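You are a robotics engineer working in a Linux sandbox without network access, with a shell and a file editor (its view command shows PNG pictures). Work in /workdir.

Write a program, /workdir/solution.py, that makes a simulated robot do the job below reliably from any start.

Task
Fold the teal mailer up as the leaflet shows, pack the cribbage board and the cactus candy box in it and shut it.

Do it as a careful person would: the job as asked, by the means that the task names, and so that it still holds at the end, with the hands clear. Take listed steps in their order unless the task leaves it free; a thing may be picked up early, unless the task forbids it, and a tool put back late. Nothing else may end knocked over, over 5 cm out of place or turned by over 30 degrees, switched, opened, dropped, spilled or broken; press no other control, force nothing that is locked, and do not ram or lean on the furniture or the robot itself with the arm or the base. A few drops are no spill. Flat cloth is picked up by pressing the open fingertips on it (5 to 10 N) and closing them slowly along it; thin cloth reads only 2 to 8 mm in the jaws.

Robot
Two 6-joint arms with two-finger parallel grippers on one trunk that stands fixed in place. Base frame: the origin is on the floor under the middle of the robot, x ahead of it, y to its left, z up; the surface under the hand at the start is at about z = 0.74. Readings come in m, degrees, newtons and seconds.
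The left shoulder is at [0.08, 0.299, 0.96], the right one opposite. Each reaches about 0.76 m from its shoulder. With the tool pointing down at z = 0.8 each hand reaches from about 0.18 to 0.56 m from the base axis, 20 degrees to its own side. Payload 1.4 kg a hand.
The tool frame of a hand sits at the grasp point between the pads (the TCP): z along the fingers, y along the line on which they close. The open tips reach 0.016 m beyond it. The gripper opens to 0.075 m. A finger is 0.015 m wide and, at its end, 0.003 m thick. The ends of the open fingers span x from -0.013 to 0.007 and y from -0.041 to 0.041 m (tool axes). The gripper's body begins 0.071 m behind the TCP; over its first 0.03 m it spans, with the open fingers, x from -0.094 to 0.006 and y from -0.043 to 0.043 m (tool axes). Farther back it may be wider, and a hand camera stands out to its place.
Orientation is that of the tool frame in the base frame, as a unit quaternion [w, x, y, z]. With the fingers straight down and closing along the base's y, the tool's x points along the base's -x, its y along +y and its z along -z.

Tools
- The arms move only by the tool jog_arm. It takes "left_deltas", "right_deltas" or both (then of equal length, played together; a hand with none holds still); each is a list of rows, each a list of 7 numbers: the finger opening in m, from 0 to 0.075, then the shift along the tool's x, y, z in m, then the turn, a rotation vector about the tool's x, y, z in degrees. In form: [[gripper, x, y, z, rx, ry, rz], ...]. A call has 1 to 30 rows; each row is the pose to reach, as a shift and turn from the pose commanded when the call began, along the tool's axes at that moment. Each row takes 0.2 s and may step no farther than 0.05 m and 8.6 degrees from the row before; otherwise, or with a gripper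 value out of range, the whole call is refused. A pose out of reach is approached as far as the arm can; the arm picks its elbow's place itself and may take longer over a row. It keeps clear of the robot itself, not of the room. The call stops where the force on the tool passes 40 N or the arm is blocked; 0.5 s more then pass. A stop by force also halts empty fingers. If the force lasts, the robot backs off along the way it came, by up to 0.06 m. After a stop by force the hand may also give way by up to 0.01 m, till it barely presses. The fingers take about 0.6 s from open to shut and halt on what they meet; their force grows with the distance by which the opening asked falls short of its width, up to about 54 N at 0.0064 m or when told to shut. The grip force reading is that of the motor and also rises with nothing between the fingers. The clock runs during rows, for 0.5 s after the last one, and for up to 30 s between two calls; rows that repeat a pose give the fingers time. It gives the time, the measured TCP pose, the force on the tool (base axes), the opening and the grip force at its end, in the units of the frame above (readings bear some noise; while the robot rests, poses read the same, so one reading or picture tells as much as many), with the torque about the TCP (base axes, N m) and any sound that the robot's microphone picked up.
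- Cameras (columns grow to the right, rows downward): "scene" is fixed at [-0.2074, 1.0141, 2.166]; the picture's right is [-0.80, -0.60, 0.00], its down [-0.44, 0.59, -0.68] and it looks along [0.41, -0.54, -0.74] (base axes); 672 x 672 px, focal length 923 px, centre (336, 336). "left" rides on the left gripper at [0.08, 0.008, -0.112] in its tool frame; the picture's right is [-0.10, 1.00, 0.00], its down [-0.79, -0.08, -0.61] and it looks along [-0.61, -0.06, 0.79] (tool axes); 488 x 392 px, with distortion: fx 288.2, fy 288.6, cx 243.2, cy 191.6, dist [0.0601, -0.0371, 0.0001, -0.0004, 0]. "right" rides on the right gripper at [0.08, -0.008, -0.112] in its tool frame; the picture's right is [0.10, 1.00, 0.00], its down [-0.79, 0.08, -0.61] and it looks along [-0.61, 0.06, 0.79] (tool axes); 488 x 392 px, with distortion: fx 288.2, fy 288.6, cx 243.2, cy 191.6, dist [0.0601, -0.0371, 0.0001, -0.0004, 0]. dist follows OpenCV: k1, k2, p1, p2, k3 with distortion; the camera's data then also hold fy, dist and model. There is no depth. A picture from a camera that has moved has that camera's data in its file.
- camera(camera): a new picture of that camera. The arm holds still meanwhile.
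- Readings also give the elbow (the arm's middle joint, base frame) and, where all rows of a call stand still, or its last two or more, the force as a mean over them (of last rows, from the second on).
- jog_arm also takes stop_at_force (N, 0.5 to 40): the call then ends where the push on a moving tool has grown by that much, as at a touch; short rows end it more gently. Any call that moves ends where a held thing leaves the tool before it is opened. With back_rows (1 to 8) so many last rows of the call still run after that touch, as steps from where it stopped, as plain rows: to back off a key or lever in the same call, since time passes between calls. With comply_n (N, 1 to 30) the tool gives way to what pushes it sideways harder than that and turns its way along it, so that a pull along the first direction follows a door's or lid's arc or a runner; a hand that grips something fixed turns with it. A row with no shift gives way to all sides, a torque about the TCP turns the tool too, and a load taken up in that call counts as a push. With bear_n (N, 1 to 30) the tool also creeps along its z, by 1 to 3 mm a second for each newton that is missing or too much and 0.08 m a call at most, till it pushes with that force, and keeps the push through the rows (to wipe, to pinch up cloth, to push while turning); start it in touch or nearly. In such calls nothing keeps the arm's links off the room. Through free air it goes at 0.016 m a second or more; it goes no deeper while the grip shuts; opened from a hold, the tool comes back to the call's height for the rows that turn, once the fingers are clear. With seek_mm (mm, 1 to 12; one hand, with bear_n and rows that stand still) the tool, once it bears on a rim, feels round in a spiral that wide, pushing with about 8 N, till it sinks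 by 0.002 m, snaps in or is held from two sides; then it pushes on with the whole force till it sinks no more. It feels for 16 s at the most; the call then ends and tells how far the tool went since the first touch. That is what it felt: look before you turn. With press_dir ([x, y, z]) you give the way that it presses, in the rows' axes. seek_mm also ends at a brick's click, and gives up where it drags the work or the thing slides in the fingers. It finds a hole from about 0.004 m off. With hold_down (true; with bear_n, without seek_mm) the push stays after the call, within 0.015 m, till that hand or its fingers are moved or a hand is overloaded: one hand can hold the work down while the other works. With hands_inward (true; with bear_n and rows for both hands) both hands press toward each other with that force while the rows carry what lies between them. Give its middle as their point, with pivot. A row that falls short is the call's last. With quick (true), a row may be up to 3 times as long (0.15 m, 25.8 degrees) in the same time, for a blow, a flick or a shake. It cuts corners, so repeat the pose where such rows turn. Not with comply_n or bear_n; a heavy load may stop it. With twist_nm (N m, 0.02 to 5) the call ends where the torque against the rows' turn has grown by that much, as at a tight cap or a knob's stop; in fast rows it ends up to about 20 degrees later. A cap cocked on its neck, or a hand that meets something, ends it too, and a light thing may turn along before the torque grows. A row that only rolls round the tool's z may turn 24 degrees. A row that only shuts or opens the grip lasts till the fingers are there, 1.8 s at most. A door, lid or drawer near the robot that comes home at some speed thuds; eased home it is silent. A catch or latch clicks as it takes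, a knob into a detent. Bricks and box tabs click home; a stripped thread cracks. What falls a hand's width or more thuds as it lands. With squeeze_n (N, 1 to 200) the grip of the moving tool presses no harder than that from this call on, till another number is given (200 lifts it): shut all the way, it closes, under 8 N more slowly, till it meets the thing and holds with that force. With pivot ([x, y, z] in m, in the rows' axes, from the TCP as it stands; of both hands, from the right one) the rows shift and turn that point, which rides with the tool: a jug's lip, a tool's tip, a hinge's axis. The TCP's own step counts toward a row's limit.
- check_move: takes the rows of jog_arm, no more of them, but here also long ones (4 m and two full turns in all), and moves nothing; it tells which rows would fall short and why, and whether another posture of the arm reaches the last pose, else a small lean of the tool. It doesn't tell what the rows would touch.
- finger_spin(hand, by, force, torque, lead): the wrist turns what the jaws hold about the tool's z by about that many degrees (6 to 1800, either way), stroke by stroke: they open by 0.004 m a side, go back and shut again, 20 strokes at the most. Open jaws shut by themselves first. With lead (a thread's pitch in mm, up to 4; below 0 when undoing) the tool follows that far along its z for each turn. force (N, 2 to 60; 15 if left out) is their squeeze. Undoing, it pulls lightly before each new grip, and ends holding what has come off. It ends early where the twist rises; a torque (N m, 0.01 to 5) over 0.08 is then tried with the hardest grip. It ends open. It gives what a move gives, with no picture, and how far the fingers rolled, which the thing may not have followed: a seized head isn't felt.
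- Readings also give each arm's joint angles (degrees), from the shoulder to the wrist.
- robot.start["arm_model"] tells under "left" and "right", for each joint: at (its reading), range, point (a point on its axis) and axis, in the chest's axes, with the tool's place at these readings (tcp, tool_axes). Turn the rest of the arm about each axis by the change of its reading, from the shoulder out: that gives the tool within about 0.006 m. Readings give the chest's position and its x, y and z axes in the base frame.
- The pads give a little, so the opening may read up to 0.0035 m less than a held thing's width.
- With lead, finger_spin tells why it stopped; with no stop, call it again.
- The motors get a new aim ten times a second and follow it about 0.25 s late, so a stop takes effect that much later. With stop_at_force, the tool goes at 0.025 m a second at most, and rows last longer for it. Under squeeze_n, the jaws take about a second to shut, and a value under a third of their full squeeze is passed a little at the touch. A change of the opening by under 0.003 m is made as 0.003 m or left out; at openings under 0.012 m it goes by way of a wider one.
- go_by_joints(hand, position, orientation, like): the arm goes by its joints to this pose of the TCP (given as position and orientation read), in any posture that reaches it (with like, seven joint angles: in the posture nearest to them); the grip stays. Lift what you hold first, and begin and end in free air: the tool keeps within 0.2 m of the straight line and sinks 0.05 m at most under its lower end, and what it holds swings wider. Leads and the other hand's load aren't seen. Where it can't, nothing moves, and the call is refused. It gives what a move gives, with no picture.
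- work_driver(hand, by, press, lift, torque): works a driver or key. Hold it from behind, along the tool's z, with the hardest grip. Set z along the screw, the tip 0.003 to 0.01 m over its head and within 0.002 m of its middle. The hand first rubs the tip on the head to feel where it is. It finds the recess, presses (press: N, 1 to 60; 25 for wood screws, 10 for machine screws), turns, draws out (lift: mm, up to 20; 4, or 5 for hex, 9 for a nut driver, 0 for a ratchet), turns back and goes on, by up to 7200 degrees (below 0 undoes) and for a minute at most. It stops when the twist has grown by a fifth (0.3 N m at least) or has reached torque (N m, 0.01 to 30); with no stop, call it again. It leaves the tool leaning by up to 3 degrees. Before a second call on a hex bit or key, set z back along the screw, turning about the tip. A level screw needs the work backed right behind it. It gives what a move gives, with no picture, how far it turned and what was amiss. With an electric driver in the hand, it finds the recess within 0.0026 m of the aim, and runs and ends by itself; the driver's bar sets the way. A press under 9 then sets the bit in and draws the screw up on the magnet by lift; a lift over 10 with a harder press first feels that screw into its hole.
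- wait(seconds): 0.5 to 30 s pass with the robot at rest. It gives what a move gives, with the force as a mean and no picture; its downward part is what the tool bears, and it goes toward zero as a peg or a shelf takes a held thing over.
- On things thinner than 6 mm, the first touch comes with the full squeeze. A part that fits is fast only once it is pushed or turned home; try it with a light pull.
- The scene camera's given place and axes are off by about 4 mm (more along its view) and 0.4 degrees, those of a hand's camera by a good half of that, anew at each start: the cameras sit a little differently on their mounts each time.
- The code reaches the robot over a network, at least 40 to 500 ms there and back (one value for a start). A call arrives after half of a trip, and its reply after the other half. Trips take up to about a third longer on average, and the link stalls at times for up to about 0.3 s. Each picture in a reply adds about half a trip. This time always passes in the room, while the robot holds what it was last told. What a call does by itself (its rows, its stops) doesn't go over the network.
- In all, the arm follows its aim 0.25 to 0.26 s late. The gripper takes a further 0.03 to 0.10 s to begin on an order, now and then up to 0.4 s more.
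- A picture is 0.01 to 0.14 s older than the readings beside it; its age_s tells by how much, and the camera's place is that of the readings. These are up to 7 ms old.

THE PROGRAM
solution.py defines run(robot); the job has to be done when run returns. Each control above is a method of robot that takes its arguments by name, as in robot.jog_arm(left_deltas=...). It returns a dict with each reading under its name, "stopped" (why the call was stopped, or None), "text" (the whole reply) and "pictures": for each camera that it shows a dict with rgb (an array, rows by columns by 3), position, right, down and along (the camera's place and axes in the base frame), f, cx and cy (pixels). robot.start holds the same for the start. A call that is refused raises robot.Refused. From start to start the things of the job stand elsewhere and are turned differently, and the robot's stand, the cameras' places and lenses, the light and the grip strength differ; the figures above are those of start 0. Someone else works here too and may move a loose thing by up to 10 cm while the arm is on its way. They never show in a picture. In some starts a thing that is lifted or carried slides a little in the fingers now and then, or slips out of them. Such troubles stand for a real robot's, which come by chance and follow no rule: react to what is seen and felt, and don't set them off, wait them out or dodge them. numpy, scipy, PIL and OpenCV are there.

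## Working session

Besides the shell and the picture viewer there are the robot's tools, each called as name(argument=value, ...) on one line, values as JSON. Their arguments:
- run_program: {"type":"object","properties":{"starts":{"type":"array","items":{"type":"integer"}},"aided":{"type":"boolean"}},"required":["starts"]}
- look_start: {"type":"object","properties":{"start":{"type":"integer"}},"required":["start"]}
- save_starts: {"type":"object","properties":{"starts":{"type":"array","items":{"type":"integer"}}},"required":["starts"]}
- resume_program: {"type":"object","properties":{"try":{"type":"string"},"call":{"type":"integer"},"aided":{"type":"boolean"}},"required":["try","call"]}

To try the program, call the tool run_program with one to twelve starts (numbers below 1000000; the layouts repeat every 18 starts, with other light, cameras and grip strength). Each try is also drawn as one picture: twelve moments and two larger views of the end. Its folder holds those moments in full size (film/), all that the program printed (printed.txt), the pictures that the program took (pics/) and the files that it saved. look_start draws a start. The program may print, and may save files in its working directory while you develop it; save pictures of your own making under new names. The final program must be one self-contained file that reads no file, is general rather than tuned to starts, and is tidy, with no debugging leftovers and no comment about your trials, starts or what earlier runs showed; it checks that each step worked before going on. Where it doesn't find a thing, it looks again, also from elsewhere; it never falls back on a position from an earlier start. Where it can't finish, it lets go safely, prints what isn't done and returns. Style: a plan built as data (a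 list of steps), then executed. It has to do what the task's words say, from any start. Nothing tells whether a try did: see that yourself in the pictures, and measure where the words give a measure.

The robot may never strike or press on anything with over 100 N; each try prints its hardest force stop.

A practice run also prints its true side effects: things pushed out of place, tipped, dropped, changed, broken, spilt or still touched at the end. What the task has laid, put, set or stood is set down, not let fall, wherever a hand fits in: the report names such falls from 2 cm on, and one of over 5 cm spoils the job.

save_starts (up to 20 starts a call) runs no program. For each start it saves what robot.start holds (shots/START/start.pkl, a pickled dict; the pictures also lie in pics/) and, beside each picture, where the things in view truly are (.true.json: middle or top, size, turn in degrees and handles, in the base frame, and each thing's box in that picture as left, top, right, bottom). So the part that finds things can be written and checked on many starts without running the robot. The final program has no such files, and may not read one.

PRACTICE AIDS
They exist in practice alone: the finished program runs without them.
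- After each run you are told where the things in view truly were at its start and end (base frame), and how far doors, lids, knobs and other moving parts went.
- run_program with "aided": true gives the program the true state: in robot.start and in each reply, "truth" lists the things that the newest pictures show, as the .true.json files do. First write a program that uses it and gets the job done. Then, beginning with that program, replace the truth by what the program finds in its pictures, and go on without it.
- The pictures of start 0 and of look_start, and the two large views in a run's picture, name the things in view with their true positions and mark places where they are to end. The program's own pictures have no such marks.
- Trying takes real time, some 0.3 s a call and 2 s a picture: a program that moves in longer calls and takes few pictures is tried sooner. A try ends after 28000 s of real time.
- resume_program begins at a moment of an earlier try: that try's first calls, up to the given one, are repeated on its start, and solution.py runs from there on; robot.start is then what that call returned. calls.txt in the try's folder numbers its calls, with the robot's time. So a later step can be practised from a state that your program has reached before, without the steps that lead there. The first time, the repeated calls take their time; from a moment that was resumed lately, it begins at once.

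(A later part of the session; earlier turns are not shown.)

```bash
cd /workdir && cat src/p2.py
```

```text
# ------------------------------------------------------------------------------------------------------------- pictures

class View:
    """A picture without lens distortion.

    `hidden` marks the robot in it, `table` the free table top and `inside` the hollow of the folded mailer. `tint` is
    the table's hue in its light.
    """

    def __init__(self, picture):
        self.focal = np.array([picture['f'], picture.get('fy', picture['f'])])
        self.centre = np.array([picture['cx'], picture['cy']]) - .5
        self.size = np.array(picture['rgb'].shape[1::-1])
        matrix = np.r_[np.c_[np.diag(self.focal), self.centre], [Z]]
        maps = cv2.initUndistortRectifyMap(matrix, np.array(picture.get('dist', np.zeros(5)), float), None, matrix,
                                           tuple(map(int, self.size)), cv2.CV_32FC1)
        self.rgb = cv2.remap(picture['rgb'], *maps, cv2.INTER_CUBIC, borderMode=cv2.BORDER_REPLICATE).astype(np.float32)
        axes = rigid([picture[key] for key in ('right', 'down', 'along')])
        self.mount = frame(axes, 1000 * np.array(picture['position']))
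        self.hand = self.joints = self.table = self.inside = self.tint = None
        self.hidden = np.zeros(self.rgb.shape[:2], bool)

    def pixels(self, local):
        return self.focal * local[..., :2] / np.maximum(local[..., 2:], 1) + self.centre

    def rays(self, pixels):
        return np.insert((np.asarray(pixels, float) - self.centre) / self.focal, 2, 1, -1)

    def on_plane(self, camera, pixels, height):
        rays = self.rays(pixels) @ camera[:3, :3].T
        return camera[:3, 3] + rays * ((height - camera[2, 3]) / np.minimum(rays[:, 2:], -1e-3))

    def paint(self, pose, pieces, scale=1, near=15):
        """The mask of convex pieces whose frame lies at `pose` in the camera's."""
        mask = np.zeros(self.size[::-1] // scale, np.uint8)
        for piece in pieces:
            points = apply(pose, piece)
            if points[:, 2].min() < near:
                a, b = points[points[:, 2] >= near][:, None], points[points[:, 2] < near]
                if not len(a):
                    continue
                cuts = a + (b - a) * (a[..., 2:] - near) / (a[..., 2:] - b[:, 2:])
                points = np.r_[a[:, 0], cuts.reshape(-1, 3)]
            hull = cv2.convexHull((8 * ((self.pixels(points) + .5) / scale - .5)).astype(np.int32))
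            cv2.fillConvexPoly(mask, hull, 1, shift=3)
        return mask

    def hide(self, camera, pieces, margin):
        mask = cv2.dilate(self.paint(inv(camera), pieces), np.ones((2 * margin + 1,) * 2, np.uint8))
        self.hidden |= mask > 0

    def from_above(self, camera, points):
        """The colours at a grid of points of the room, and which of them are in sight."""
        local = apply(inv(camera), points)
        pixels = self.pixels(local).astype(np.float32)
        free = cv2.remap(np.uint8(~self.hidden), pixels, None, cv2.INTER_NEAREST)
        return cv2.remap(self.rgb, pixels, None, cv2.INTER_LINEAR), (free > 0) & (local[..., 2] > 30)


def tealness(rgb):
    return (rgb[..., 1:].min(-1) - rgb[..., 0]) / (rgb.max(-1) + 10)


def is_teal(rgb):
    return tealness(rgb) > .3


def fingertip_pixel(rgb, guess, reach=22):
    """The middle of the last 30 square pixels of a dark fingertip, or None if its background is not plain."""
    def share(patch, finger, ground):
        return (ground - patch) @ (ground - finger) / (norm(ground - finger) ** 2 + 1e-6)

    def grown(mask, size):
        return cv2.dilate(mask, np.ones((size, size), np.uint8))

    left, top = np.round(guess).astype(int) - reach
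    window = rgb[top:top + 2 * reach + 8, left:left + 2 * reach]
    finger = np.median(window[window.max(2) <= np.percentile(window.max(2), 8)], 0)
    ground = np.median(window[:8].reshape(-1, 3), 0)
    labels = cv2.connectedComponents(np.uint8(share(window, finger, ground) > .5))[1]
    if norm(ground - finger) < 40 or not labels[-1].any():
        return None
    mask = np.uint8(labels == np.bincount(labels[-1][labels[-1] > 0]).argmax())
    row, column = rows[0], int(columns[rows <= rows[0] + 1].mean())
    if not (6 <= row <= 2 * reach - 8 and 10 < column < 2 * reach - 10):
        return None
    patch, mask = (image[row - 6:row + 12, column - 10:column + 11] for image in (window, mask))
    ring, core = grown(mask, 9) > grown(mask, 5), grown(1 - mask, 3) == 0
    if core.sum() < 8:
        return None
    cover = share(patch, np.median(patch[core], 0), np.median(patch[ring], 0))
    fine = cv2.resize(cover * grown(mask, 5), None, fx=8, fy=8, interpolation=cv2.INTER_CUBIC) > .5
    end = np.argwhere(fine)[:30 * 64, ::-1]
    if cover[ring].std() > .15 or len(end) < 30 * 64:
        return None
    return (end.mean(0) + .5) / 8 - .5 + (left + column - 10, top + row - 6)


def teal_edges(view, pixels, normals, ranges):
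    """For each point, up to three offsets along its normal at which teal ends; 1000 where there are fewer."""
    half = np.ceil(ranges.max()) + 4
    offsets = np.arange(-half, half + .1, .5)
    at = (pixels[:, None] + normals[:, None] * offsets[:, None]).T[::-1]
    red, green, blue = np.moveaxis(view.rgb, 2, 0)
    amount, teal, hidden = (map_coordinates(image, at, order=1, cval=np.nan).T for image in (
        np.maximum((green + blue) / 2 - red, 0), tealness(view.rgb), np.float32(view.hidden)))
    drop = np.nan_to_num((amount[:, 4:-8] - amount[:, 8:-4]) / (np.maximum(amount[:, :-12], amount[:, 2:-10]) + 10))
    beyond = np.minimum(np.minimum(teal[:, 8:-4], teal[:, 10:-2]), teal[:, 12:])
    offsets = offsets[6:-6]
    good = (drop > .2) & (teal[:, 1:-11] > .3) & (beyond < .3) & (hidden[:, 6:-6] < .5)
    good &= (drop >= np.roll(drop, 1, 1)) & (drop > np.roll(drop, -1, 1)) & (abs(offsets) <= ranges[:, None] + .5)
    best = np.argsort(-drop * good, 1)[:, :3].clip(1, len(offsets) - 2)
    before, peak, after = (np.take_along_axis(drop, best + k, 1) for k in (-1, 0, 1))
    fraction = np.clip(.5 * (before - after) / np.minimum(before - 2 * peak + after, -1e-6), -1, 1)
    return np.where(np.take_along_axis(good, best, 1), offsets[best] + fraction / 2 + .3, 1000)


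def consensus(jacobian, offsets, tolerance, random, count=300):
    """The unknowns, each of unit spread, that put most edge points on one of their offsets."""
    u, s, v = np.linalg.svd(jacobian, full_matrices=False)
    size = int(np.clip((s > 2 * tolerance).sum(), 1, 16))
    basis = u[:, :size] * s[:size]
    guesses, spreads = np.zeros((count, size)), np.tile(np.eye(size), (count, 1, 1))
    found = np.flatnonzero(offsets.min(1) < 500)
    for _ in range(2 * size + 8):
        pick = random.choice(found, count)
        gain = np.einsum('nij,nj->ni', spreads, basis[pick])
        variance = (gain * basis[pick]).sum(1, keepdims=True) + tolerance ** 2
        error = offsets[pick] - (guesses * basis[pick]).sum(1, keepdims=True)
        choice = (error ** 2 / variance / 2 - random.gumbel(size=error.shape)).argmin(1)
        error = np.take_along_axis(error, choice[:, None], 1)
        weight = gain / variance * (error ** 2 < 9 * variance)
        guesses += weight * error
        spreads -= weight[:, :, None] * gain[:, None]
    misses = abs(offsets[found] - (guesses @ basis[found].T)[..., None]).min(2)
    scores = np.exp(-(misses / tolerance) ** 2 / 2).sum(1) - .7 * (guesses ** 2).sum(1)
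    return v[:size].T @ guesses[scores.argmax()]


class Matcher:
    """Scores places of a shape by the pixels of its colour that it covers, less the other pixels that it covers.

    Its `flanks` may lie in the shade, so other pixels do not count against them.
    """

    def __init__(self, views, cameras, masks, shape, flanks=(), scale=2):
        self.views, self.cameras, self.masks = views, cameras, masks
        self.shape, self.flanks, self.scale = shape, flanks, scale
        self.votes = [cv2.resize(np.float32(2 * mask - 1) * ~view.hidden, tuple(map(int, view.size // scale)),
                                 interpolation=cv2.INTER_AREA) for view, mask in zip(views, masks)]

    def cover(self, place):
        """The score, and the number of pixels in sight, of the shape at x, y, yaw and height."""
        total = np.zeros(2)
        for view, camera, votes in zip(self.views, self.cameras, self.votes):
            pose = inv(camera) @ lying(*place)
            shape, flanks = (view.paint(pose, pieces, self.scale) > 0 for pieces in (self.shape, self.flanks))
            under = votes[shape | flanks & (votes > 0)]
            total += under.sum(), np.count_nonzero(under)
        return total

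    def seeds(self, random, count, height=TABLE):
        """Random places at which the colour shows on the table."""
        points = np.concatenate([
            view.on_plane(camera, np.argwhere(mask & view.table & ~view.hidden)[:, ::-1], height + 10)
            for view, camera, mask in zip(self.views, self.cameras, self.masks)])
        if not len(points):
            return []
        return np.c_[random.choice(points[:, :2], count), random.uniform(-180, 180, count), [height] * count]

    def best(self, random, places, steps, brood, rounds=9):
        """The best place near any of `places`, by ever shorter random `steps` from the best of each heading."""
        scored = [(self.cover(place)[0], *place) for place in places]
        for k in range(rounds):
            leaders = {wrap(entry[3]) // 24: entry for entry in sorted(scored)}
            parents = np.array(sorted(leaders.values(), reverse=True)[:max(1, 10 - 2 * k)])[:, 1:]
            trials = random.choice(parents, brood) + random.normal(0, .7 ** k, (brood, len(steps))) @ steps
            scored += [(self.cover(place)[0], *place) for place in trials]
        return np.array(max(scored)[1:])


# --------------------------------------------------------------------------------------------------------- the estimate

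class Estimate:
    """Kalman filter on the arms' errors, the mailer's place, its creases and the scene camera's error.

    An arm's error is: joint offsets, a twist at the hand, a twist at the shoulder, and a twist that fades as it moves.
    """
    ARMS = {-1: slice(0, 24), 1: slice(24, 48)}
    BOX, ANGLES, SCENE = slice(48, 54), slice(54, 70), slice(70, 76)
    PLAY = np.r_[1, 1, 1, rad([.2] * 3)]

    def __init__(self):
        arm = np.r_[rad([1.5, 2, 2, 3, 3, 3]), 3, 3, 3, rad([.4, .4, 1]), 12, 12, 12, rad([.3, .7, .3]), self.PLAY]
        self.state = np.zeros(76)
        self.state[50] = TABLE
        self.fixed = self.unsure = ()
        self.cov = np.diag(np.r_[arm, arm, 5, 5, 2, rad([.1, .1, 1] + [.2] * 16), 3, 3, 6, rad([.3] * 3)] ** 2)

    def copy(self):
        return deepcopy(self)

    @property
    def box(self):
        values = self.state[self.BOX]
        return frame(rot(values[5] * Z) @ rot([*values[3:5], 0]), values[:3])

    @property
    def angles(self):
        return dict(zip(CREASES, np.degrees(self.state[self.ANGLES])))

    def expect(self, crease, angle, doubt):
        """Sets a crease's angle. With a wide doubt, the crease counts as unsure till the step ends."""
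        self.unsure += (crease,) * (doubt > 20)
        index = self.ANGLES.start + CREASES.index(crease)
        self.cov[index], self.cov[:, index] = 0, 0
        self.state[index], self.cov[index, index] = rad(angle), rad(doubt) ** 2

    def fix(self, crease, angle):
        """Notes that a crease is locked."""
        self.expect(crease, angle, 1)
        self.fixed += (crease,)

    def move_box(self, mm, degrees, place=None):
        """Allows for an unseen slide of the mailer, to `place` if that is given."""
        if place is not None:
            self.state[[48, 49, 53]] = *place[:2], rad(place[2])
        self.cov[[48, 49, 53], [48, 49, 53]] += mm ** 2, mm ** 2, rad(degrees) ** 2

    def shaken(self):
        """A copy that allows for the small slides and bends which any touch may bring."""
        other, up = self.copy(), [crease for crease, angle in self.angles.items() if angle > 20]
        other.move_box(3, 1.5)
        doubts = [.2 if crease in self.fixed else 6 if crease in up else 3 * any(rides_on(crease, wall) for wall in up)
                  for crease in CREASES]
        other.cov[self.ANGLES, self.ANGLES] += np.diag(rad(doubts) ** 2)
        return other

    def move_arm(self, side, travel):
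        kept = .98 * np.exp(-travel / rad(60))
        part = slice(self.ARMS[side].start + 18, self.ARMS[side].stop)
        self.state[part] *= kept
        self.cov[part] *= kept
        self.cov[:, part] *= kept
        self.cov[part, part] += np.diag(self.PLAY ** 2 * (1 - kept ** 2))

    def fingertips(self, hand, q):
        error = self.state[self.ARMS[hand.side]]
        shoulder = shift(hand.arm.points[0])
        return (shoulder @ twist(error[12:18]) @ inv(shoulder) @ hand.arm.forward(q + error[:6])
                @ twist(error[6:12] + error[18:]))

    def camera(self, view):
        if view.hand is None:
            return view.mount @ twist(self.state[self.SCENE])
        return self.fingertips(view.hand, view.joints) @ view.mount

    def camera_jacobian(self, view):
        jacobian, back = np.zeros((6, len(self.state))), inv(self.camera(view))
        part = self.SCENE if view.hand is None else self.ARMS[view.hand.side]
        for index in range(part.start, part.stop):
            self.state[index] += 1e-5
            step = back @ self.camera(view)
            self.state[index] -= 1e-5
            jacobian[:, index] = np.r_[step[:3, 3], step[2, 1], step[0, 2], step[1, 0]] / 1e-5
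        return jacobian

    def outline(self, view):
        """Where teal should end in a picture: pixels, their outward normals, and how those move with the state."""
        camera, box, angles = self.camera(view), self.box, self.angles
        eye, owner, crease = camera[:3, 3], OUTLINE[:, 0].astype(int), OUTLINE[:, 5] > 0
        frames = np.array([box @ panel_frame(angles, name) for name in PANELS])
        axes, origins = frames[owner, :3, :3], frames[owner, :3, 3]
        facing = np.sign(((eye - origins) * axes[..., 2]).sum(1) - CARD / 2)
        points = np.einsum('kij,kj->ki', axes, np.c_[OUTLINE[:, 1:3], CARD / 2 * (1 + facing * ~crease)]) + origins
        outward = np.einsum('kij,kj->ki', axes[..., :2], OUTLINE[:, 3:5])
        across = unit(np.cross(np.cross(axes[..., 2], outward), points - eye))
        across *= np.sign((across * outward).sum(1, keepdims=True))
        points += across * CARD / 2 * crease[:, None]
        local, side = apply(inv(camera), points), across @ camera[:3, :3]
        pixels, normals = view.pixels(local), unit(side[:, :2])
        gradient = across * view.focal[0] / np.maximum(local[:, 2:] * norm(side[:, :2], axis=1, keepdims=True), 1)

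        rays = points + 3 * across / norm(gradient, axis=1, keepdims=True) - eye
        behind = np.full(len(points), np.inf)
        for k, panel in enumerate(PANELS.values()):
            start, ways = apply(inv(frames[k]), eye), rays @ frames[k, :3, :3]
            for face in (0, CARD):
                t = (face - start[2]) / (ways[:, 2] + 1e-9)
                hits = (t > 0) & (owner != k) & (outside(panel, start + t[:, None] * ways) < 0)
                behind[hits] = np.minimum(behind, (t - 1) * norm(rays, axis=1))[hits]
        cut_shows = (-CARD * facing * (gradient * axes[..., 2]).sum(1) > 1.5) & ~crease
        usable = np.isinf(behind) | cut_shows & (behind > 4)
        usable &= (local[:, 2] > 30) & (abs((unit(points - eye) * axes[..., 2]).sum(1)) > .15)
        usable &= ((pixels > 6) & (pixels < view.size - 7)).all(1)
        usable[usable] = ~view.hidden[tuple(np.round(pixels[usable]).astype(int).T[::-1])]

        points, gradient = points[usable], gradient[usable]
        wrench = np.c_[gradient @ camera[:3, :3], np.cross(points - eye, gradient) @ camera[:3, :3]]
        jacobian = -wrench @ self.camera_jacobian(view)
        jacobian[:, self.BOX] = np.c_[gradient, np.cross(points - box[:3, 3], gradient) @ box[:3, :3]]
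        for k, name in enumerate(CREASES):
            pivot, axis = apply(frames[k + 1], PANELS[name].pivot), frames[k + 1, :3, :3] @ PANELS[name].axis
            jacobian[:, self.ANGLES.start + k] = RIDES[owner[usable], k] * (np.cross(points - pivot, gradient) @ axis)
        return pixels[usable], normals[usable], jacobian

    def fitted(self, view, random):
        """The estimate after a picture, with the numbers of outline points that were found and that were due."""
        new, info, root = self.copy(), np.linalg.inv(self.cov), np.linalg.cholesky(self.cov)
        for cap in (50, 25, 10, 4, 2.5, 2):
            pixels, normals, jacobian = new.outline(view)
            if len(pixels) < 10:
                return self, 0, len(pixels)
            spread = norm(jacobian @ root, axis=1)
            if cap > 10 and 6 * spread.max() < cap:
                continue
            offsets = teal_edges(view, pixels, normals, np.clip(3.5 * spread, 2, cap))
            if (offsets.min(1) < 500).sum() < 10:
                return self, 0, len(pixels)
            home, step, tolerance = self.state - new.state, np.zeros(len(info)), max(cap / 15, .8)
            if cap >= 10:
                step = home + root @ consensus(jacobian @ root, offsets - (jacobian @ home)[:, None], tolerance, random)
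            for slack in (2, 1.4, 1):
                nearest = abs(offsets - (jacobian @ step)[:, None]).argmin(1)
                chosen = offsets[np.arange(len(offsets)), nearest]
                misses = chosen - jacobian @ step
                weights = (abs(misses) < 20) / (1 + (misses / slack / tolerance) ** 2) ** 2 / max(1, tolerance) ** 2
                normal = info + jacobian.T @ (jacobian * weights[:, None])
                step = np.linalg.solve(normal, jacobian.T @ (weights * chosen) + info @ home)
            new.state += step
        cov = np.linalg.inv(normal)
        new.cov = (cov + cov.T) / 2
        return new, int((abs(misses) < 1.2).sum()), len(pixels)
```

```bash
cd /workdir && sed -n 1,310p src/p3.py
```

```text
# ---------------------------------------------------------------------------------------------- the table and the items

def hue(rgb):
    """0 for red to 1 for yellow."""
    return (rgb[..., 1] - rgb[..., 2]) / np.maximum(rgb[..., 0] - rgb[..., 2], 1)


def is_warm(rgb):
    return (rgb[..., 0] > 50) & (rgb[..., 0] > 1.07 * rgb[..., 2]) & (hue(rgb) > .3) & (hue(rgb) < 1.1)


def is_brown(rgb):
    return is_warm(rgb) & (rgb[..., 0] > 1.3 * rgb[..., 2]) & (hue(rgb) < .75)


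def is_table(rgb, tint):
    return is_brown(rgb) & (abs(hue(rgb) - tint) < .08)


def filled(mask, size):
    return cv2.morphologyEx(np.uint8(mask), cv2.MORPH_CLOSE, np.ones((size, size), np.uint8)) > 0


def pale_wood(view):
    """Pixels that are yellower and brighter than the table, or brown in the mailer: all of them, and the sure ones."""
    rgb, table = view.rgb, np.float32(view.table & is_table(view.rgb, view.tint))
    around = cv2.blur(rgb[..., 1] * table, (121, 121)) / (cv2.blur(table, (121, 121)) + 1e-6)
    yellow = is_warm(rgb) & ((hue(rgb) > view.tint + .07) | (rgb[..., 0] > 250)) & (rgb[..., 2] > .4 * rgb[..., 0])
    shaded = view.inside & (rgb[..., 0] > rgb[..., 1]) & (rgb[..., 1] > rgb[..., 2] + 6)
    return (yellow & (rgb[..., 1] > ratio * around) | shaded for ratio in (1.3, 1.45))


def pink(view):
    """Pixels that may be pink, and those that surely are."""
    red, green, blue = np.moveaxis(view.rgb, 2, 0)
    return (red > 1.12 * green + 8) & (blue > green), (red > 1.3 * green + 10) & (blue > 1.12 * green + 3)


class Item:
    """A box-shaped thing to pack. `place` is its x, y and yaw in the room, `floor` the height of its underside."""

    def __init__(self, name, size, colour):
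        self.name, self.size, self.colour = name, np.array(size), colour
        self.top, self.shape = ([block(*np.outer(size[:2], (-.5, .5)), zs)] for zs in (size[2:], (0, size[2])))
        self.place, self.floor, self.packed = None, TABLE, False

    @property
    def pose(self):
        return lying(*self.place, self.floor)

    @property
    def side(self):
        return -1 if self.place[1] > 0 else 1

    def mask(self, view, camera):
        """The patches of its colour that are not too large or too small for it, with their holes filled."""
        maybe, sure = self.colour(view)
        maybe = np.uint8(filled(maybe & view.table & ~view.hidden, 3))
        maybe = cv2.morphologyEx(maybe, cv2.MORPH_OPEN, np.ones((3, 3)))
        mask, largest = np.zeros_like(maybe), self.size * (1 + 45 / (camera[2, 3] - TABLE)) ** 2 + 40
        for border in cv2.findContours(maybe, cv2.RETR_EXTERNAL, cv2.CHAIN_APPROX_SIMPLE)[0]:
            hull = cv2.convexHull(border)
            width, length = sorted(cv2.minAreaRect(np.float32(view.on_plane(camera, hull[:, 0], TABLE + 15)[:, :2]))[1])
            patch = cv2.fillConvexPoly(np.zeros_like(mask), hull, 1)
            if 12 < width < largest[1] and length < largest[0] and sure[patch > 0].mean() > .15:
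                mask |= patch
        return mask > 0

    def distance(self, points):
        return norm(np.maximum(abs(apply(inv(lying(*self.place)), points)[..., :2]) - self.size[:2] / 2, 0), axis=-1)


def table_edge(tops, places, axis, default):
    """The first place, going outward along an axis of pictures from above, at which the table ends in a long line."""
    order = np.argsort(abs(places - 600 * (axis == 0)))
    votes = seen = np.zeros(len(places) - 6)
    for rgb, sight, table in tops:
        rgb, sight, table = (np.moveaxis(image, axis, 0)[order] for image in (np.log(rgb + 20), sight, table))
        sharp, lasting = norm(rgb[2:-4] - rgb[4:-2], axis=2) > .2, norm(rgb[:-6] - rgb[6:], axis=2) > .25
        clear = table[:-6] & sight[6:]
        votes, seen = votes + (clear & sharp & lasting).sum(1), seen + clear.sum(1)
    ends = places[order][3:-3][(votes > 20) & (votes > .5 * seen)]
    return ends[0] if len(ends) else default


def stand_corner(tops, xs, ys, default):
    """The near left corner of the leaflet's stand: the end of the line where the table meets white card."""
    bare = np.any([table for _, _, table in tops], 0)
    border = []
    for rgb, sight, table in tops:
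        white = sight & (rgb.min(2) > .75 * rgb.max(2)) & (rgb.min(2) > 90)
        rows, columns = np.nonzero(table[:-8] & ~white[1:-7] & white[2:-6] & white[3:-5] & ~bare[8:])
        border += list(zip(xs[rows + 2], ys[columns]))
    if len(border) < 25:
        return default
    border = np.array(border)
    lines = (abs(border @ (1, slope) - x) < 8 for slope in np.arange(-.15, .151, .025) for x in xs)
    foot = border[max(lines, key=np.count_nonzero)]
    foot = foot[(abs(foot[:, 1, None] - foot[:, 1]) < 30).sum(1) > 5]
    foot = foot[foot[:, 1].argsort()]
    foot = max(np.split(foot, np.flatnonzero(np.diff(foot[:, 1]) > 120) + 1), key=len)
    if len(foot) < 20:
        return default
    end = foot[:, 1].max()
    return np.array([np.median(foot[foot[:, 1] > end - 100, 0]) - 5, end + 10.])


class Room:
    """What limits the work: the table's edges, the leaflet's stand and the robot's own shelf."""
    LEAN, STAND_LENGTH = rad(35), 360

    def __init__(self):
        self.front, self.left, self.right = 150, 580, -580
        self.stand = np.array([900., -700])
        self.berth = 0

    def measure(self, views, cameras):
        def tops(xs, ys):
            points = np.stack([*np.meshgrid(xs, ys, indexing='ij'), np.full((len(xs), len(ys)), TABLE)], -1)
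            for view, camera in zip(views, cameras):
                rgb, sight = view.from_above(camera, points)
                yield rgb, sight & ~is_teal(rgb), sight & is_table(rgb, view.tint)

        xs = np.arange(130, 370, 5)
        self.front = table_edge(tops(xs, np.arange(-440, 440, 5)), xs, 0, self.front)
        xs, ys = np.arange(self.front + 20, self.front + 260, 5), np.arange(380, 600, 5)
        self.left = table_edge(tops(xs, ys), ys, 1, self.left)
        self.right = table_edge(tops(xs, -ys), -ys, 1, self.right)
        xs, ys = np.arange(380, 780, 5), np.arange(-600, 200, 5)
        self.stand = stand_corner(list(tops(xs, ys)), xs, ys, self.stand)

    def table_in(self, view, camera):
        """The part of a picture that shows the table top, up to the height of what lies on it."""
        x, y = self.stand
        top = self.STAND_LENGTH * np.array([np.sin(self.LEAN), 0, np.cos(self.LEAN)])
        foot = block((x, x + top[0]), (y, y - 430), [TABLE])
        table = block((self.front, 790), (self.right, self.left), (TABLE, TABLE + 20))
        return view.paint(inv(camera), [table]) > view.paint(inv(camera), [np.r_[foot, foot[:2] + top]])

    def stand_distance(self, points):
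        x, z = points[..., 0] - self.stand[0], points[..., 2] - TABLE
        sin, cos = np.sin(self.LEAN), np.cos(self.LEAN)
        gaps = np.stack([z * sin - x * cos, x * sin + z * cos - self.STAND_LENGTH, points[..., 1] - self.stand[1]])
        return norm(np.maximum(gaps, 0), axis=0) + np.minimum(gaps.max(0), 0)

    def clearance(self, true, read):
        """The least distance of an arm's balls from the stand and from the robot's body."""
        points, radii = np.r_[true, read][:, :3], np.r_[true, read][:, 3]
        shelf = norm(points - np.clip(points, SHELF.min(0), SHELF.max(0)), axis=1) - self.berth
        shoulders = norm(abs(points) - np.clip(points, (80, 300, 910), (80, 300, 970)), axis=1) - 45
        return min((np.minimum(shelf, shoulders) - radii).min(), (self.stand_distance(true[:, :3]) - true[:, 3]).min())


def card_clearance(balls, box, angles):
    """The least distance of balls from the mailer and the table."""
    least = balls[:, 2] - TABLE
    for name, panel in PANELS.items():
        local = apply(inv(box @ panel_frame(angles, name)), balls[:, :3])
        least = np.minimum(least, np.hypot(np.maximum(outside(panel, local), 0), local[:, 2] - CARD / 2))
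    return (least - balls[:, 3]).min()


def ball_clearance(one, other):
    """The least distance between two arms, as they are or as they are read."""
    return min((cdist(a[:, :3], b[:, :3]) - a[:, 3:] - b[:, 3]).min() for a, b in zip(one, other))


# ------------------------------------------------------------------------------------------------------------ the hands

class Hand:
    """One arm. Its joints are soft, so forces are made by sending it beyond the pose at which it is to stand."""
    STIFFNESS = 1000 * np.array([80, 80, 80, 10, 10, 10])
    FRICTION = rad([.22, .65, .55, .4, .4, .37])
    UPPER_ARM = 8

    def __init__(self, job, name, side):
        self.job, self.name, self.side = job, name, side
        self.arm = Arm(job.reading, name)
        self.sent, self.sent_gap = self.read_pose(), self.opening
        self.sag, self.snag, self.heading = np.zeros((3, 6))
        self.grip = self.load = None
        self.bend = 90
        self.mount_errors = []
        self.pictured_at = self.joints()
        self.relax()

    def relax(self):
        """Forgets what was planned and takes the measured pose as the one at which to stand."""
        self.target, self.gap = self.joints(), self.sent_gap
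        self.force, self.torque, self.contact = np.zeros((3, 3))

    @property
    def other(self):
        return self.job.hands[-self.side]

    @property
    def opening(self):
        return 1000 * self.job.reading[self.name + '_finger_gap']

    def read_pose(self):
        w, x, y, z = self.job.reading[self.name + '_orientation']
        position = 1000 * np.array(self.job.reading[self.name + '_position'])
        return frame(Rotation.from_quat([x, y, z, w]).as_matrix(), position) @ TIP

    def joints(self):
        return self.arm.solve(self.read_pose(), rad(self.job.reading[self.name + '_joint angles'])[Arm.JOINTS])[0]

    def at(self, q=None):
        """The true pose in the room, now or at other joint angles."""
        return self.job.estimate.fingertips(self, self.joints() if q is None else q)

    def goal(self, base=None):
        """The pose at which the hand is to stand, in the mailer's frame."""
        return inv(self.job.box if base is None else base) @ self.at(self.target)

    def point(self, spot=(0, 0, 0)):
        """Where a spot of the hand is, in the mailer's frame."""
        return apply(inv(self.job.box) @ self.at(), spot)

    def aim(self, camera, lean_x, lean_y):
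        """An orientation given for the left hand, mirrored for the right one."""
        return aim(camera, lean_x, lean_y) if self.side < 0 else aim(180 - camera, -lean_x, lean_y)

    def solve(self, goal, q=None):
        q = self.arm.solve(goal)[0] if q is None else q
        for _ in range(2):
            q, miss = self.arm.solve(self.arm.forward(q) @ inv(self.at(q)) @ goal, q)
        return q, miss

    def loaded(self, q, force, torque=(0, 0, 0)):
        return q + np.r_[force, torque] @ self.arm.jacobian(q, self.contact)[1] / self.STIFFNESS

    def joint_margin(self, q):
        return np.degrees(np.min([q - self.arm.low, self.arm.high - q]))

    def balls(self, q, gap):
        """The hand and the arm below the elbow: where they truly are, and where the robot takes them to be."""
        cloud, links = hand_cloud(self.side, 15 * round(gap / 15)), self.arm.links(q)[self.UPPER_ARM:]
        return [np.r_[np.insert(apply(pose, cloud), 3, 2, 1), links] for pose in (self.at(q), self.arm.forward(q))]

    def plan(self, path=None, gap=None, force=None, torque=None, base=None, speed=30, rate=6, rows=None, hold=1,
             learn=True):
        """Rows of pose and gap that follow `path`, `speed` mm and `rate` degrees a row, or so many `rows` a pose.

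        Poses, forces and torques are given in `base`, by default the mailer's frame. Gaps and forces may be lists
        like the path. With `learn`, a move without force also measures how the joints lag.
        """
        base = self.job.box if base is None else base
        gaps = np.ravel(self.gap if gap is None else gap)
        gaps = np.r_[self.gap if np.ndim(gap) else gaps[0], gaps]
        if path is None and force is None:
            self.gap = gaps[-1]
            return self, [(self.sent, self.gap)] * (1 + hold), False
        start = self.at(self.target)
        poses = [start, *([start] if path is None else base @ np.reshape(path, (-1, 4, 4)))]
        forces = [self.force, *([self.force] if force is None else np.reshape(force, (-1, 3)) @ base[:3, :3].T)]
        torques = [self.torque, self.torque if torque is None else base[:3, :3] @ torque]
        keys = [[values[min(k, len(values) - 1)] for values in (poses, gaps, forces, torques)]
                for k in range(max(len(poses), len(forces)))]
        result, q, heading, snag = [], self.target, self.heading, self.snag
        for a, b in zip(keys, keys[1:]):
            count = rows or int(max(*apart(a[0], b[0]) / (speed, rate), norm(b[2] - a[2]) / 2.5) - 1e-3) + 1
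            for t in np.arange(1, count + 1) / count:
                width, push, twist_ = ((1 - t) * u + t * v for u, v in zip(a[1:], b[1:]))
                last, (q, miss) = q, self.solve(blend(a[0], b[0], t), q)
                if miss > 6:
                    raise Trouble(f'the {self.name} hand cannot reach')
                heading = np.clip(heading + (q - last) / rad(.15), -1, 1)
                snag = snag * np.exp(-abs(q - last) / rad(12))
                wanted = self.loaded(q, push, twist_) + self.sag + snag + self.FRICTION * heading
                result.append((self.arm.forward(np.clip(wanted, self.arm.low + .005, self.arm.high - .005)), width))
        self.target, self.heading, self.snag = q, heading, snag
        _, self.gap, self.force, self.torque = keys[-1]
        return self, result + result[-1:] * hold, learn and not self.force.any() and not self.grip

    def learn(self):
        """Splits the joints' miss into a lasting part, the sag, and a part that holds only nearby, the snag."""
        miss = np.clip(self.target - self.joints(), -rad(1.5), rad(1.5))
        self.sag, self.snag = np.clip((self.sag + .15 * miss, self.snag + .55 * miss), -rad(2), rad(2))

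    def go(self, *args, **options):
        self.job.send(self.plan(*args, **options))

    def route(self, goal, gap, base=None):
        """Poses in the room on a way by the joints to `goal` that keeps clear of everything."""
        job, goal = self.job, (self.job.box if base is None else base) @ goal
        end, miss = self.solve(goal)
        if miss > 20:
            raise Trouble(f'the {self.name} hand cannot reach')
        others, box, angles = self.other.balls(self.other.target, self.other.gap), job.box, job.angles

        def clearance(q):
            balls = self.balls(q, max(gap, self.gap))
            return np.array([card_clearance(balls[0], box, angles), job.room.clearance(*balls),
                             ball_clearance(balls, others)])

        def sampled(stops, step):
            return [a + (b - a) * t for a, b in zip(stops, stops[1:])
                    for t in np.linspace(0, 1, 2 + int(abs(b - a).max() / rad(step)))[1:]]

        def cost(stops):
            way = sampled(stops, 5)
            wanted = np.min([[room + 1.2 * np.degrees(abs(q - near).max()) for q in way] for near, room in ends], 0)
            return len(way), (np.maximum(np.minimum(wanted, 30) - [clearance(q) for q in way], 0) ** 2).sum() / 10

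        ends = [(q, clearance(q) - 3) for q in (self.target, end)]
        best = [self.target, end]
        length, danger = cost(best)
```

```bash
cd /workdir && sed -n 311,600p src/p3.py
```

```text
        hub = self.solve(shift((90, 0, -145) if self.load else 0) @ rest_pose(self))[0]
        backed = [self.solve(drawn_back(self.at(q), 50), q)[0] for q in best]
        for trial in range(30):
            if danger < 1 or danger < 8 and trial > 6:
                break
            share = job.random.uniform(.2, 1.1)
            via = (1 - share) * (self.target + (end - self.target) * job.random.random()) + share * hub
            via = np.clip(via + job.random.normal(0, rad(trial / 2), 6), self.arm.low + .1, self.arm.high - .1)
            stops = [self.target, *backed[:trial % 2], via, *backed[1:1 + trial // 2 % 2], end]
            if sum(result := cost(stops)) < length + danger:
                best, (length, danger) = stops, result
        return [self.at(q) for q in sampled(best, 12)]

    def travel(self, goal, gap=None, base=None):
        gap = self.gap if gap is None else gap
        self.go(self.route(goal, gap, base), gap, base=ROOM, speed=42, rate=8)

    def look(self, needed=False):
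        return self.job.look(self, needed)

    def calibrate_mount(self, view):
        """Sets the camera's place on the hand by where the open fingertips show in its picture."""
        if self.opening > 74.5 and len(self.mount_errors) < 5:
            guesses = view.pixels(apply(inv(view.mount), [(6.3, y, -3.4) for y in (-38.75, 38.75)]))
            pixels = [fingertip_pixel(view.rgb, guess) for guess in guesses]
            if all(pixel is not None for pixel in pixels):
                rays = view.rays(pixels) @ view.mount[:3, :3].T
                rays /= rays[:, 2:]
                middle = view.mount[:3, 3] + rays.mean(0) * 77.5 / norm(rays[0] - rays[1])
                self.mount_errors.append((6.3, .7, -3.4) - middle)
        if self.mount_errors:
            view.mount[:3, 3] += np.median(self.mount_errors, 0)


def shortfall(margins):
    return (np.maximum(1 - np.array(margins), 0) ** 2).sum()


def rest_pose(hand):
    return put((290, -310 * hand.side, TABLE + 190), aim(180))


def viewpoint(target, orientation, distance):
    """The hand's pose from which its camera sees `target` above the fingertips."""
    return put(target, orientation, np.array([80, 0, -128]) + distance * turn(Y, -20) @ Z)


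# -------------------------------------------------------------------------------------------------------------- the job

def merit(fit):
    _, found, due = fit
    return 2 * found - due


class Job:
    """The robot, what is known of the scene, and the ways to move and to look that all steps share."""

    def __init__(self, robot):
        self.robot, self.reading, self.sounds = robot, robot.start, ''
        self.random = np.random.default_rng(0)
        self.estimate = Estimate()
        self.hands = {side: Hand(self, name, side) for name, side in (('left', -1), ('right', 1))}
        self.left, self.right = self.hands.values()
        self.items = {item.name: item for item in (Item('cribbage board', (115, 42, 17), pale_wood),
                                                   Item('candy box', (95, 55, 19), pink))}
        self.room = Room()
        self.done, self.firmly = set(), False

    @property
    def box(self):
        return self.estimate.box

    @property
    def angles(self):
        return self.estimate.angles

    @property
    def is_folded(self):
        return {'left top', 'right top'} <= set(self.estimate.fixed)

    def call(self, tool, **arguments):
        try:
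            reply = getattr(self.robot, tool)(**arguments)
        except self.robot.Refused as refusal:
            raise Trouble(f'refused: {refusal}') from refusal
        self.reading = {**self.reading, **reply}
        self.sounds += reply.get('heard', '')
        return reply

    def wait(self, seconds):
        self.call('wait', seconds=seconds)

    def give_up(self, why):
        for hand in self.hands.values():
            hand.relax()
        raise Trouble(why)

    def play(self, rows):
        """One call of the robot for rows of {hand: (pose, gap)}, if it can follow them all."""
        deltas = {}
        for hand in rows[0]:
            steps = [TIP @ inv(hand.sent) @ row[hand][0] @ inv(TIP) for row in rows]
            deltas[hand.name + '_deltas'] = [
                np.r_[np.clip(row[hand][1], 0, 75) / 1000, step[:3, 3] / 1000, np.degrees(rotvec(step))].tolist()
                for row, step in zip(rows, steps)]
        if objection := re.search(r'row \d+: ([^;]*); short by', self.call('check_move', **deltas)['text']):
            self.room.berth = min(self.room.berth + 5, 15)
            self.give_up(objection.group(1))
        reply = self.call('jog_arm', **deltas)
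        for hand in rows[0]:
            hand.sent, hand.sent_gap = rows[-1][hand]
        return reply

    def send(self, *plans):
        """Plays the rows that the hands have planned, together."""
        count = max(len(rows) for _, rows, _ in plans)
        ways = {hand: rows + rows[-1:] * (count - len(rows)) for hand, rows, _ in plans}
        pending = [{hand: rows[k] for hand, rows in ways.items()} for k in range(count)]
        while pending:
            last = {hand: hand.sent for hand in pending[0]}
            for k, row in enumerate(pending):
                size = max((apart(last[h] @ inv(TIP), row[h][0] @ inv(TIP)) / (47, 8.3)).max() for h in row)
                if size > 1:
                    row = {h: (blend(last[h], row[h][0], 1 / np.ceil(size)), row[h][1]) for h in row}
                    pending.insert(k, row)
                last = {hand: row[hand][0] for hand in row}
            batch = list(takewhile(lambda row: all(apart(h.sent, row[h][0])[1] < 165 for h in row), pending[:30]))
            reply = self.play(batch)
            if not reply['stopped']:
                pending = pending[len(batch):]
                continue
            still = {hand: (hand.sent, hand.gap) for hand in self.hands.values()}
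            for hand in self.hands.values():
                hand.sent = hand.read_pose()
            if 'held thing' not in reply['text'] or any(hand.load for hand in ways):
                self.give_up(f'a move was stopped: {reply["stopped"]}')
            row = int(re.search(r'stopped in row (\d+)', reply['text']).group(1))
            pending = [{**still, **rest} for rest in pending[min(row, len(pending) - 1):]]
        for hand, _, learn in plans:
            if learn:
                hand.learn()

    def view(self, hand=None, reply=None):
        """A picture of a hand's camera or, without a hand, of the scene camera."""
        name = hand.name if hand else 'scene'
        view = View((reply or self.call('camera', camera=name))['pictures'][name])
        if hand:
            view.hand, view.joints, view.mount = hand, hand.joints(), inv(hand.read_pose()) @ view.mount
            hand.calibrate_mount(view)
            view.hide(view.mount, hand_shape(hand.side, hand.opening)[:-2], 4)
        camera = self.estimate.camera(view)
        view.hide(camera, [SHELF], 5)
        ball = np.r_[np.eye(3), -np.eye(3), block(*[(-.6, .6)] * 3)]
        for each in self.hands.values():
            view.hide(camera, [b[:3] + b[3] * ball for b in each.arm.links(each.joints())], 5)
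            if each is not hand:
                view.hide(inv(each.at()) @ camera, hand_shape(each.side, each.opening), 5)
            if each.load:
                item, grasp = each.load
                view.hide(grasp @ inv(each.at()) @ camera, item.shape, 8)
        view.table = self.room.table_in(view, camera)
        view.inside = view.paint(inv(camera) @ self.box, [HOLLOW] * self.is_folded) > 0
        middle = view.paint(inv(camera), [block((290, 600), (-450, 450), [TABLE])]) > view.hidden
        hues = hue(view.rgb[middle & is_brown(view.rgb)])
        view.tint = np.median(hues) if len(hues) else .5
        return view

    def fit(self, views, estimate):
        """An estimate after those of the pictures that bear it out, and the outline points found and due in all."""
        total, joints = np.zeros(2), {hand: hand.pictured_at for hand in self.hands.values()}
        for view in views:
            estimate = estimate.copy()
            if view.hand:
                estimate.move_arm(view.hand.side, norm(view.joints - joints[view.hand]))
                joints[view.hand] = view.joints
            best, found, due = first = estimate.fitted(view, self.random)
            if due > 20 and found < .75 * due:
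                best, found, due = max(first, *(estimate.fitted(view, self.random) for _ in range(2)), key=merit)
            estimate = best if found >= max(15, .5 * due) else estimate
            total += found, due
        return estimate, *total

    def take_in(self, *views):
        """Updates the estimate if the pictures bear it out, and tells whether they do."""
        estimate, found, due = plain = self.fit(views, self.estimate)
        if found < .8 * due:
            estimate, found, due = max(plain, self.fit(views, self.estimate.shaken()), key=merit)
        if found < max(15, .5 * due):
            return False
        self.estimate = estimate
        for view in views:
            if view.hand:
                view.hand.pictured_at = view.joints
        return True

    def find_mailer(self, views, anywhere=False):
        """Searches the pictures for the mailer, near its last place or anywhere; tells whether it was found."""
        cameras, masks = [self.estimate.camera(view) for view in views], [is_teal(view.rgb) for view in views]
        matcher, before = Matcher(views, cameras, masks, mailer_shape(self.angles)), self.estimate
        near = np.r_[place_of(self.box), TABLE] + self.random.normal(0, (50, 50, 15, 0), (150, 4))
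        seeds = matcher.seeds(self.random, 500) if anywhere else near
        if len(seeds):
            self.estimate = before.shaken()
            place = matcher.best(self.random, seeds, np.diag([35, 35, 10, 0]), 120 if anywhere else 40)
            self.estimate.move_box(20, 5, place)
            if self.take_in(*views):
                return True
        self.estimate = before
        return False

    def find_item(self, item, views, floor=TABLE, near=False):
        """Searches the pictures for an item; tells whether it was found.

        From `near`, its size in the picture gives its height too, which makes up for the error of a stretched arm.
        """
        pairs = zip(views, map(self.estimate.camera, views))
        sights = [(view, camera, mask) for view, camera in pairs if (mask := item.mask(view, camera)).any()]
        if not sights:
            return False
        matcher = Matcher(*zip(*sights), item.top, item.shape, 1 if near else 2)
        place = matcher.best(self.random, matcher.seeds(self.random, 250, floor), np.diag([15, 15, 12, 0]), 50)
        if near:
            ray = np.insert(lying(*place)[:3, 3] - sights[0][1][:3, 3], 2, 0)
            free = matcher.best(self.random, [place], np.r_[np.diag([5, 5, 3, 0]), [ray / 8]], 60)
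            place = free if abs(free[3] - floor) > 11 else place
        score, seen = matcher.cover(place)
        if seen < 80 or score < .25 * seen:
            return False
        if item.place is not None:
            place[2] = item.place[2] + wrap(2 * (place[2] - item.place[2])) / 2
        item.place, item.floor = place[:3], place[3]
        item.packed = self.is_folded and (abs(apply(inv(self.box), item.pose[:3, 3])[:2]) < (45, 35)).all()
        return True

    def look(self, hand, needed=False):
        """Corrects the estimate from a hand's camera. If the mailer has been moved, the step begins again."""
        view = self.view(hand)
        if self.take_in(view):
            return True
        before = self.box
        if self.find_mailer([view, self.view(hand.other), self.view()]):
            if (apart(before, self.box) > (25, 12)).any():
                raise Trouble('the mailer is not where it was')
            return True
        if needed:
            raise Trouble('the mailer is not to be seen')
        return False

    def inspect(self, hands, *outcomes):
        """Adopts the outcome, a dict of crease: (angle, doubt), that new pictures bear out best.

        The first outcome is the likeliest.
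        """
        views, results = [self.view(hand) for hand in hands], []
        for outcome in outcomes:
            estimate = self.estimate.shaken()
            for crease, belief in outcome.items():
                estimate.expect(crease, *belief)
            results.append((merit(self.fit(views, estimate)) + 8 * (not results), estimate))
        _, self.estimate = max(results, key=lambda result: result[0])
        if not (self.take_in(*views) or self.find_mailer(views) or self.find_mailer(views, anywhere=True)):
            raise Trouble('the mailer does not look as it should')

    def strain(self, base, stages, solved=None):
        """How badly poses suit the arms and the room. A stage is a list of (hand, pose, force) that occur together."""
        solved, margins = {} if solved is None else solved, []
        for k, stage in enumerate(stages):
            bodies = []
            for hand, pose, force in stage:
                q, miss = hand.solve(base @ pose, solved.get((k, hand)))
                solved[k, hand] = q if miss < 1 else None
                bodies.append(hand.balls(q, 15))
                joints = min(hand.joint_margin(q), hand.joint_margin(hand.loaded(q, base[:3, :3] @ force)))
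                margins += [(joints - miss) / 7, self.room.clearance(*bodies[-1]) / 18]
            if len(bodies) == 2:
                margins.append((ball_clearance(*bodies) - self.room.berth) / 12)
        return shortfall(margins)

    def best_place(self, usual, stages, supports=()):
        """The mailer's x, y and yaw, near the usual ones, that suit those stages and have `supports` on the table."""
        scale, solved, edges = np.array([50, 50, 15]), {}, mailer_edges(self.angles)

        def cost(step):
            box = lying(*usual + scale * step)
            margins = [(apply(box, (*point, 0))[0] - self.room.front) / 15 for point in supports]
            margins.append((self.room.stand_distance(apply(box, edges)).min() - 15) / 25)
            return self.strain(box, stages, solved) + shortfall(margins) + .15 * step @ step

        options = dict(initial_simplex=np.r_[[0 * X], .5 * np.eye(3)], xatol=.08, fatol=.02, maxfev=70)
        return usual + scale * minimize(cost, np.zeros(3), method='Nelder-Mead', options=options).x
```

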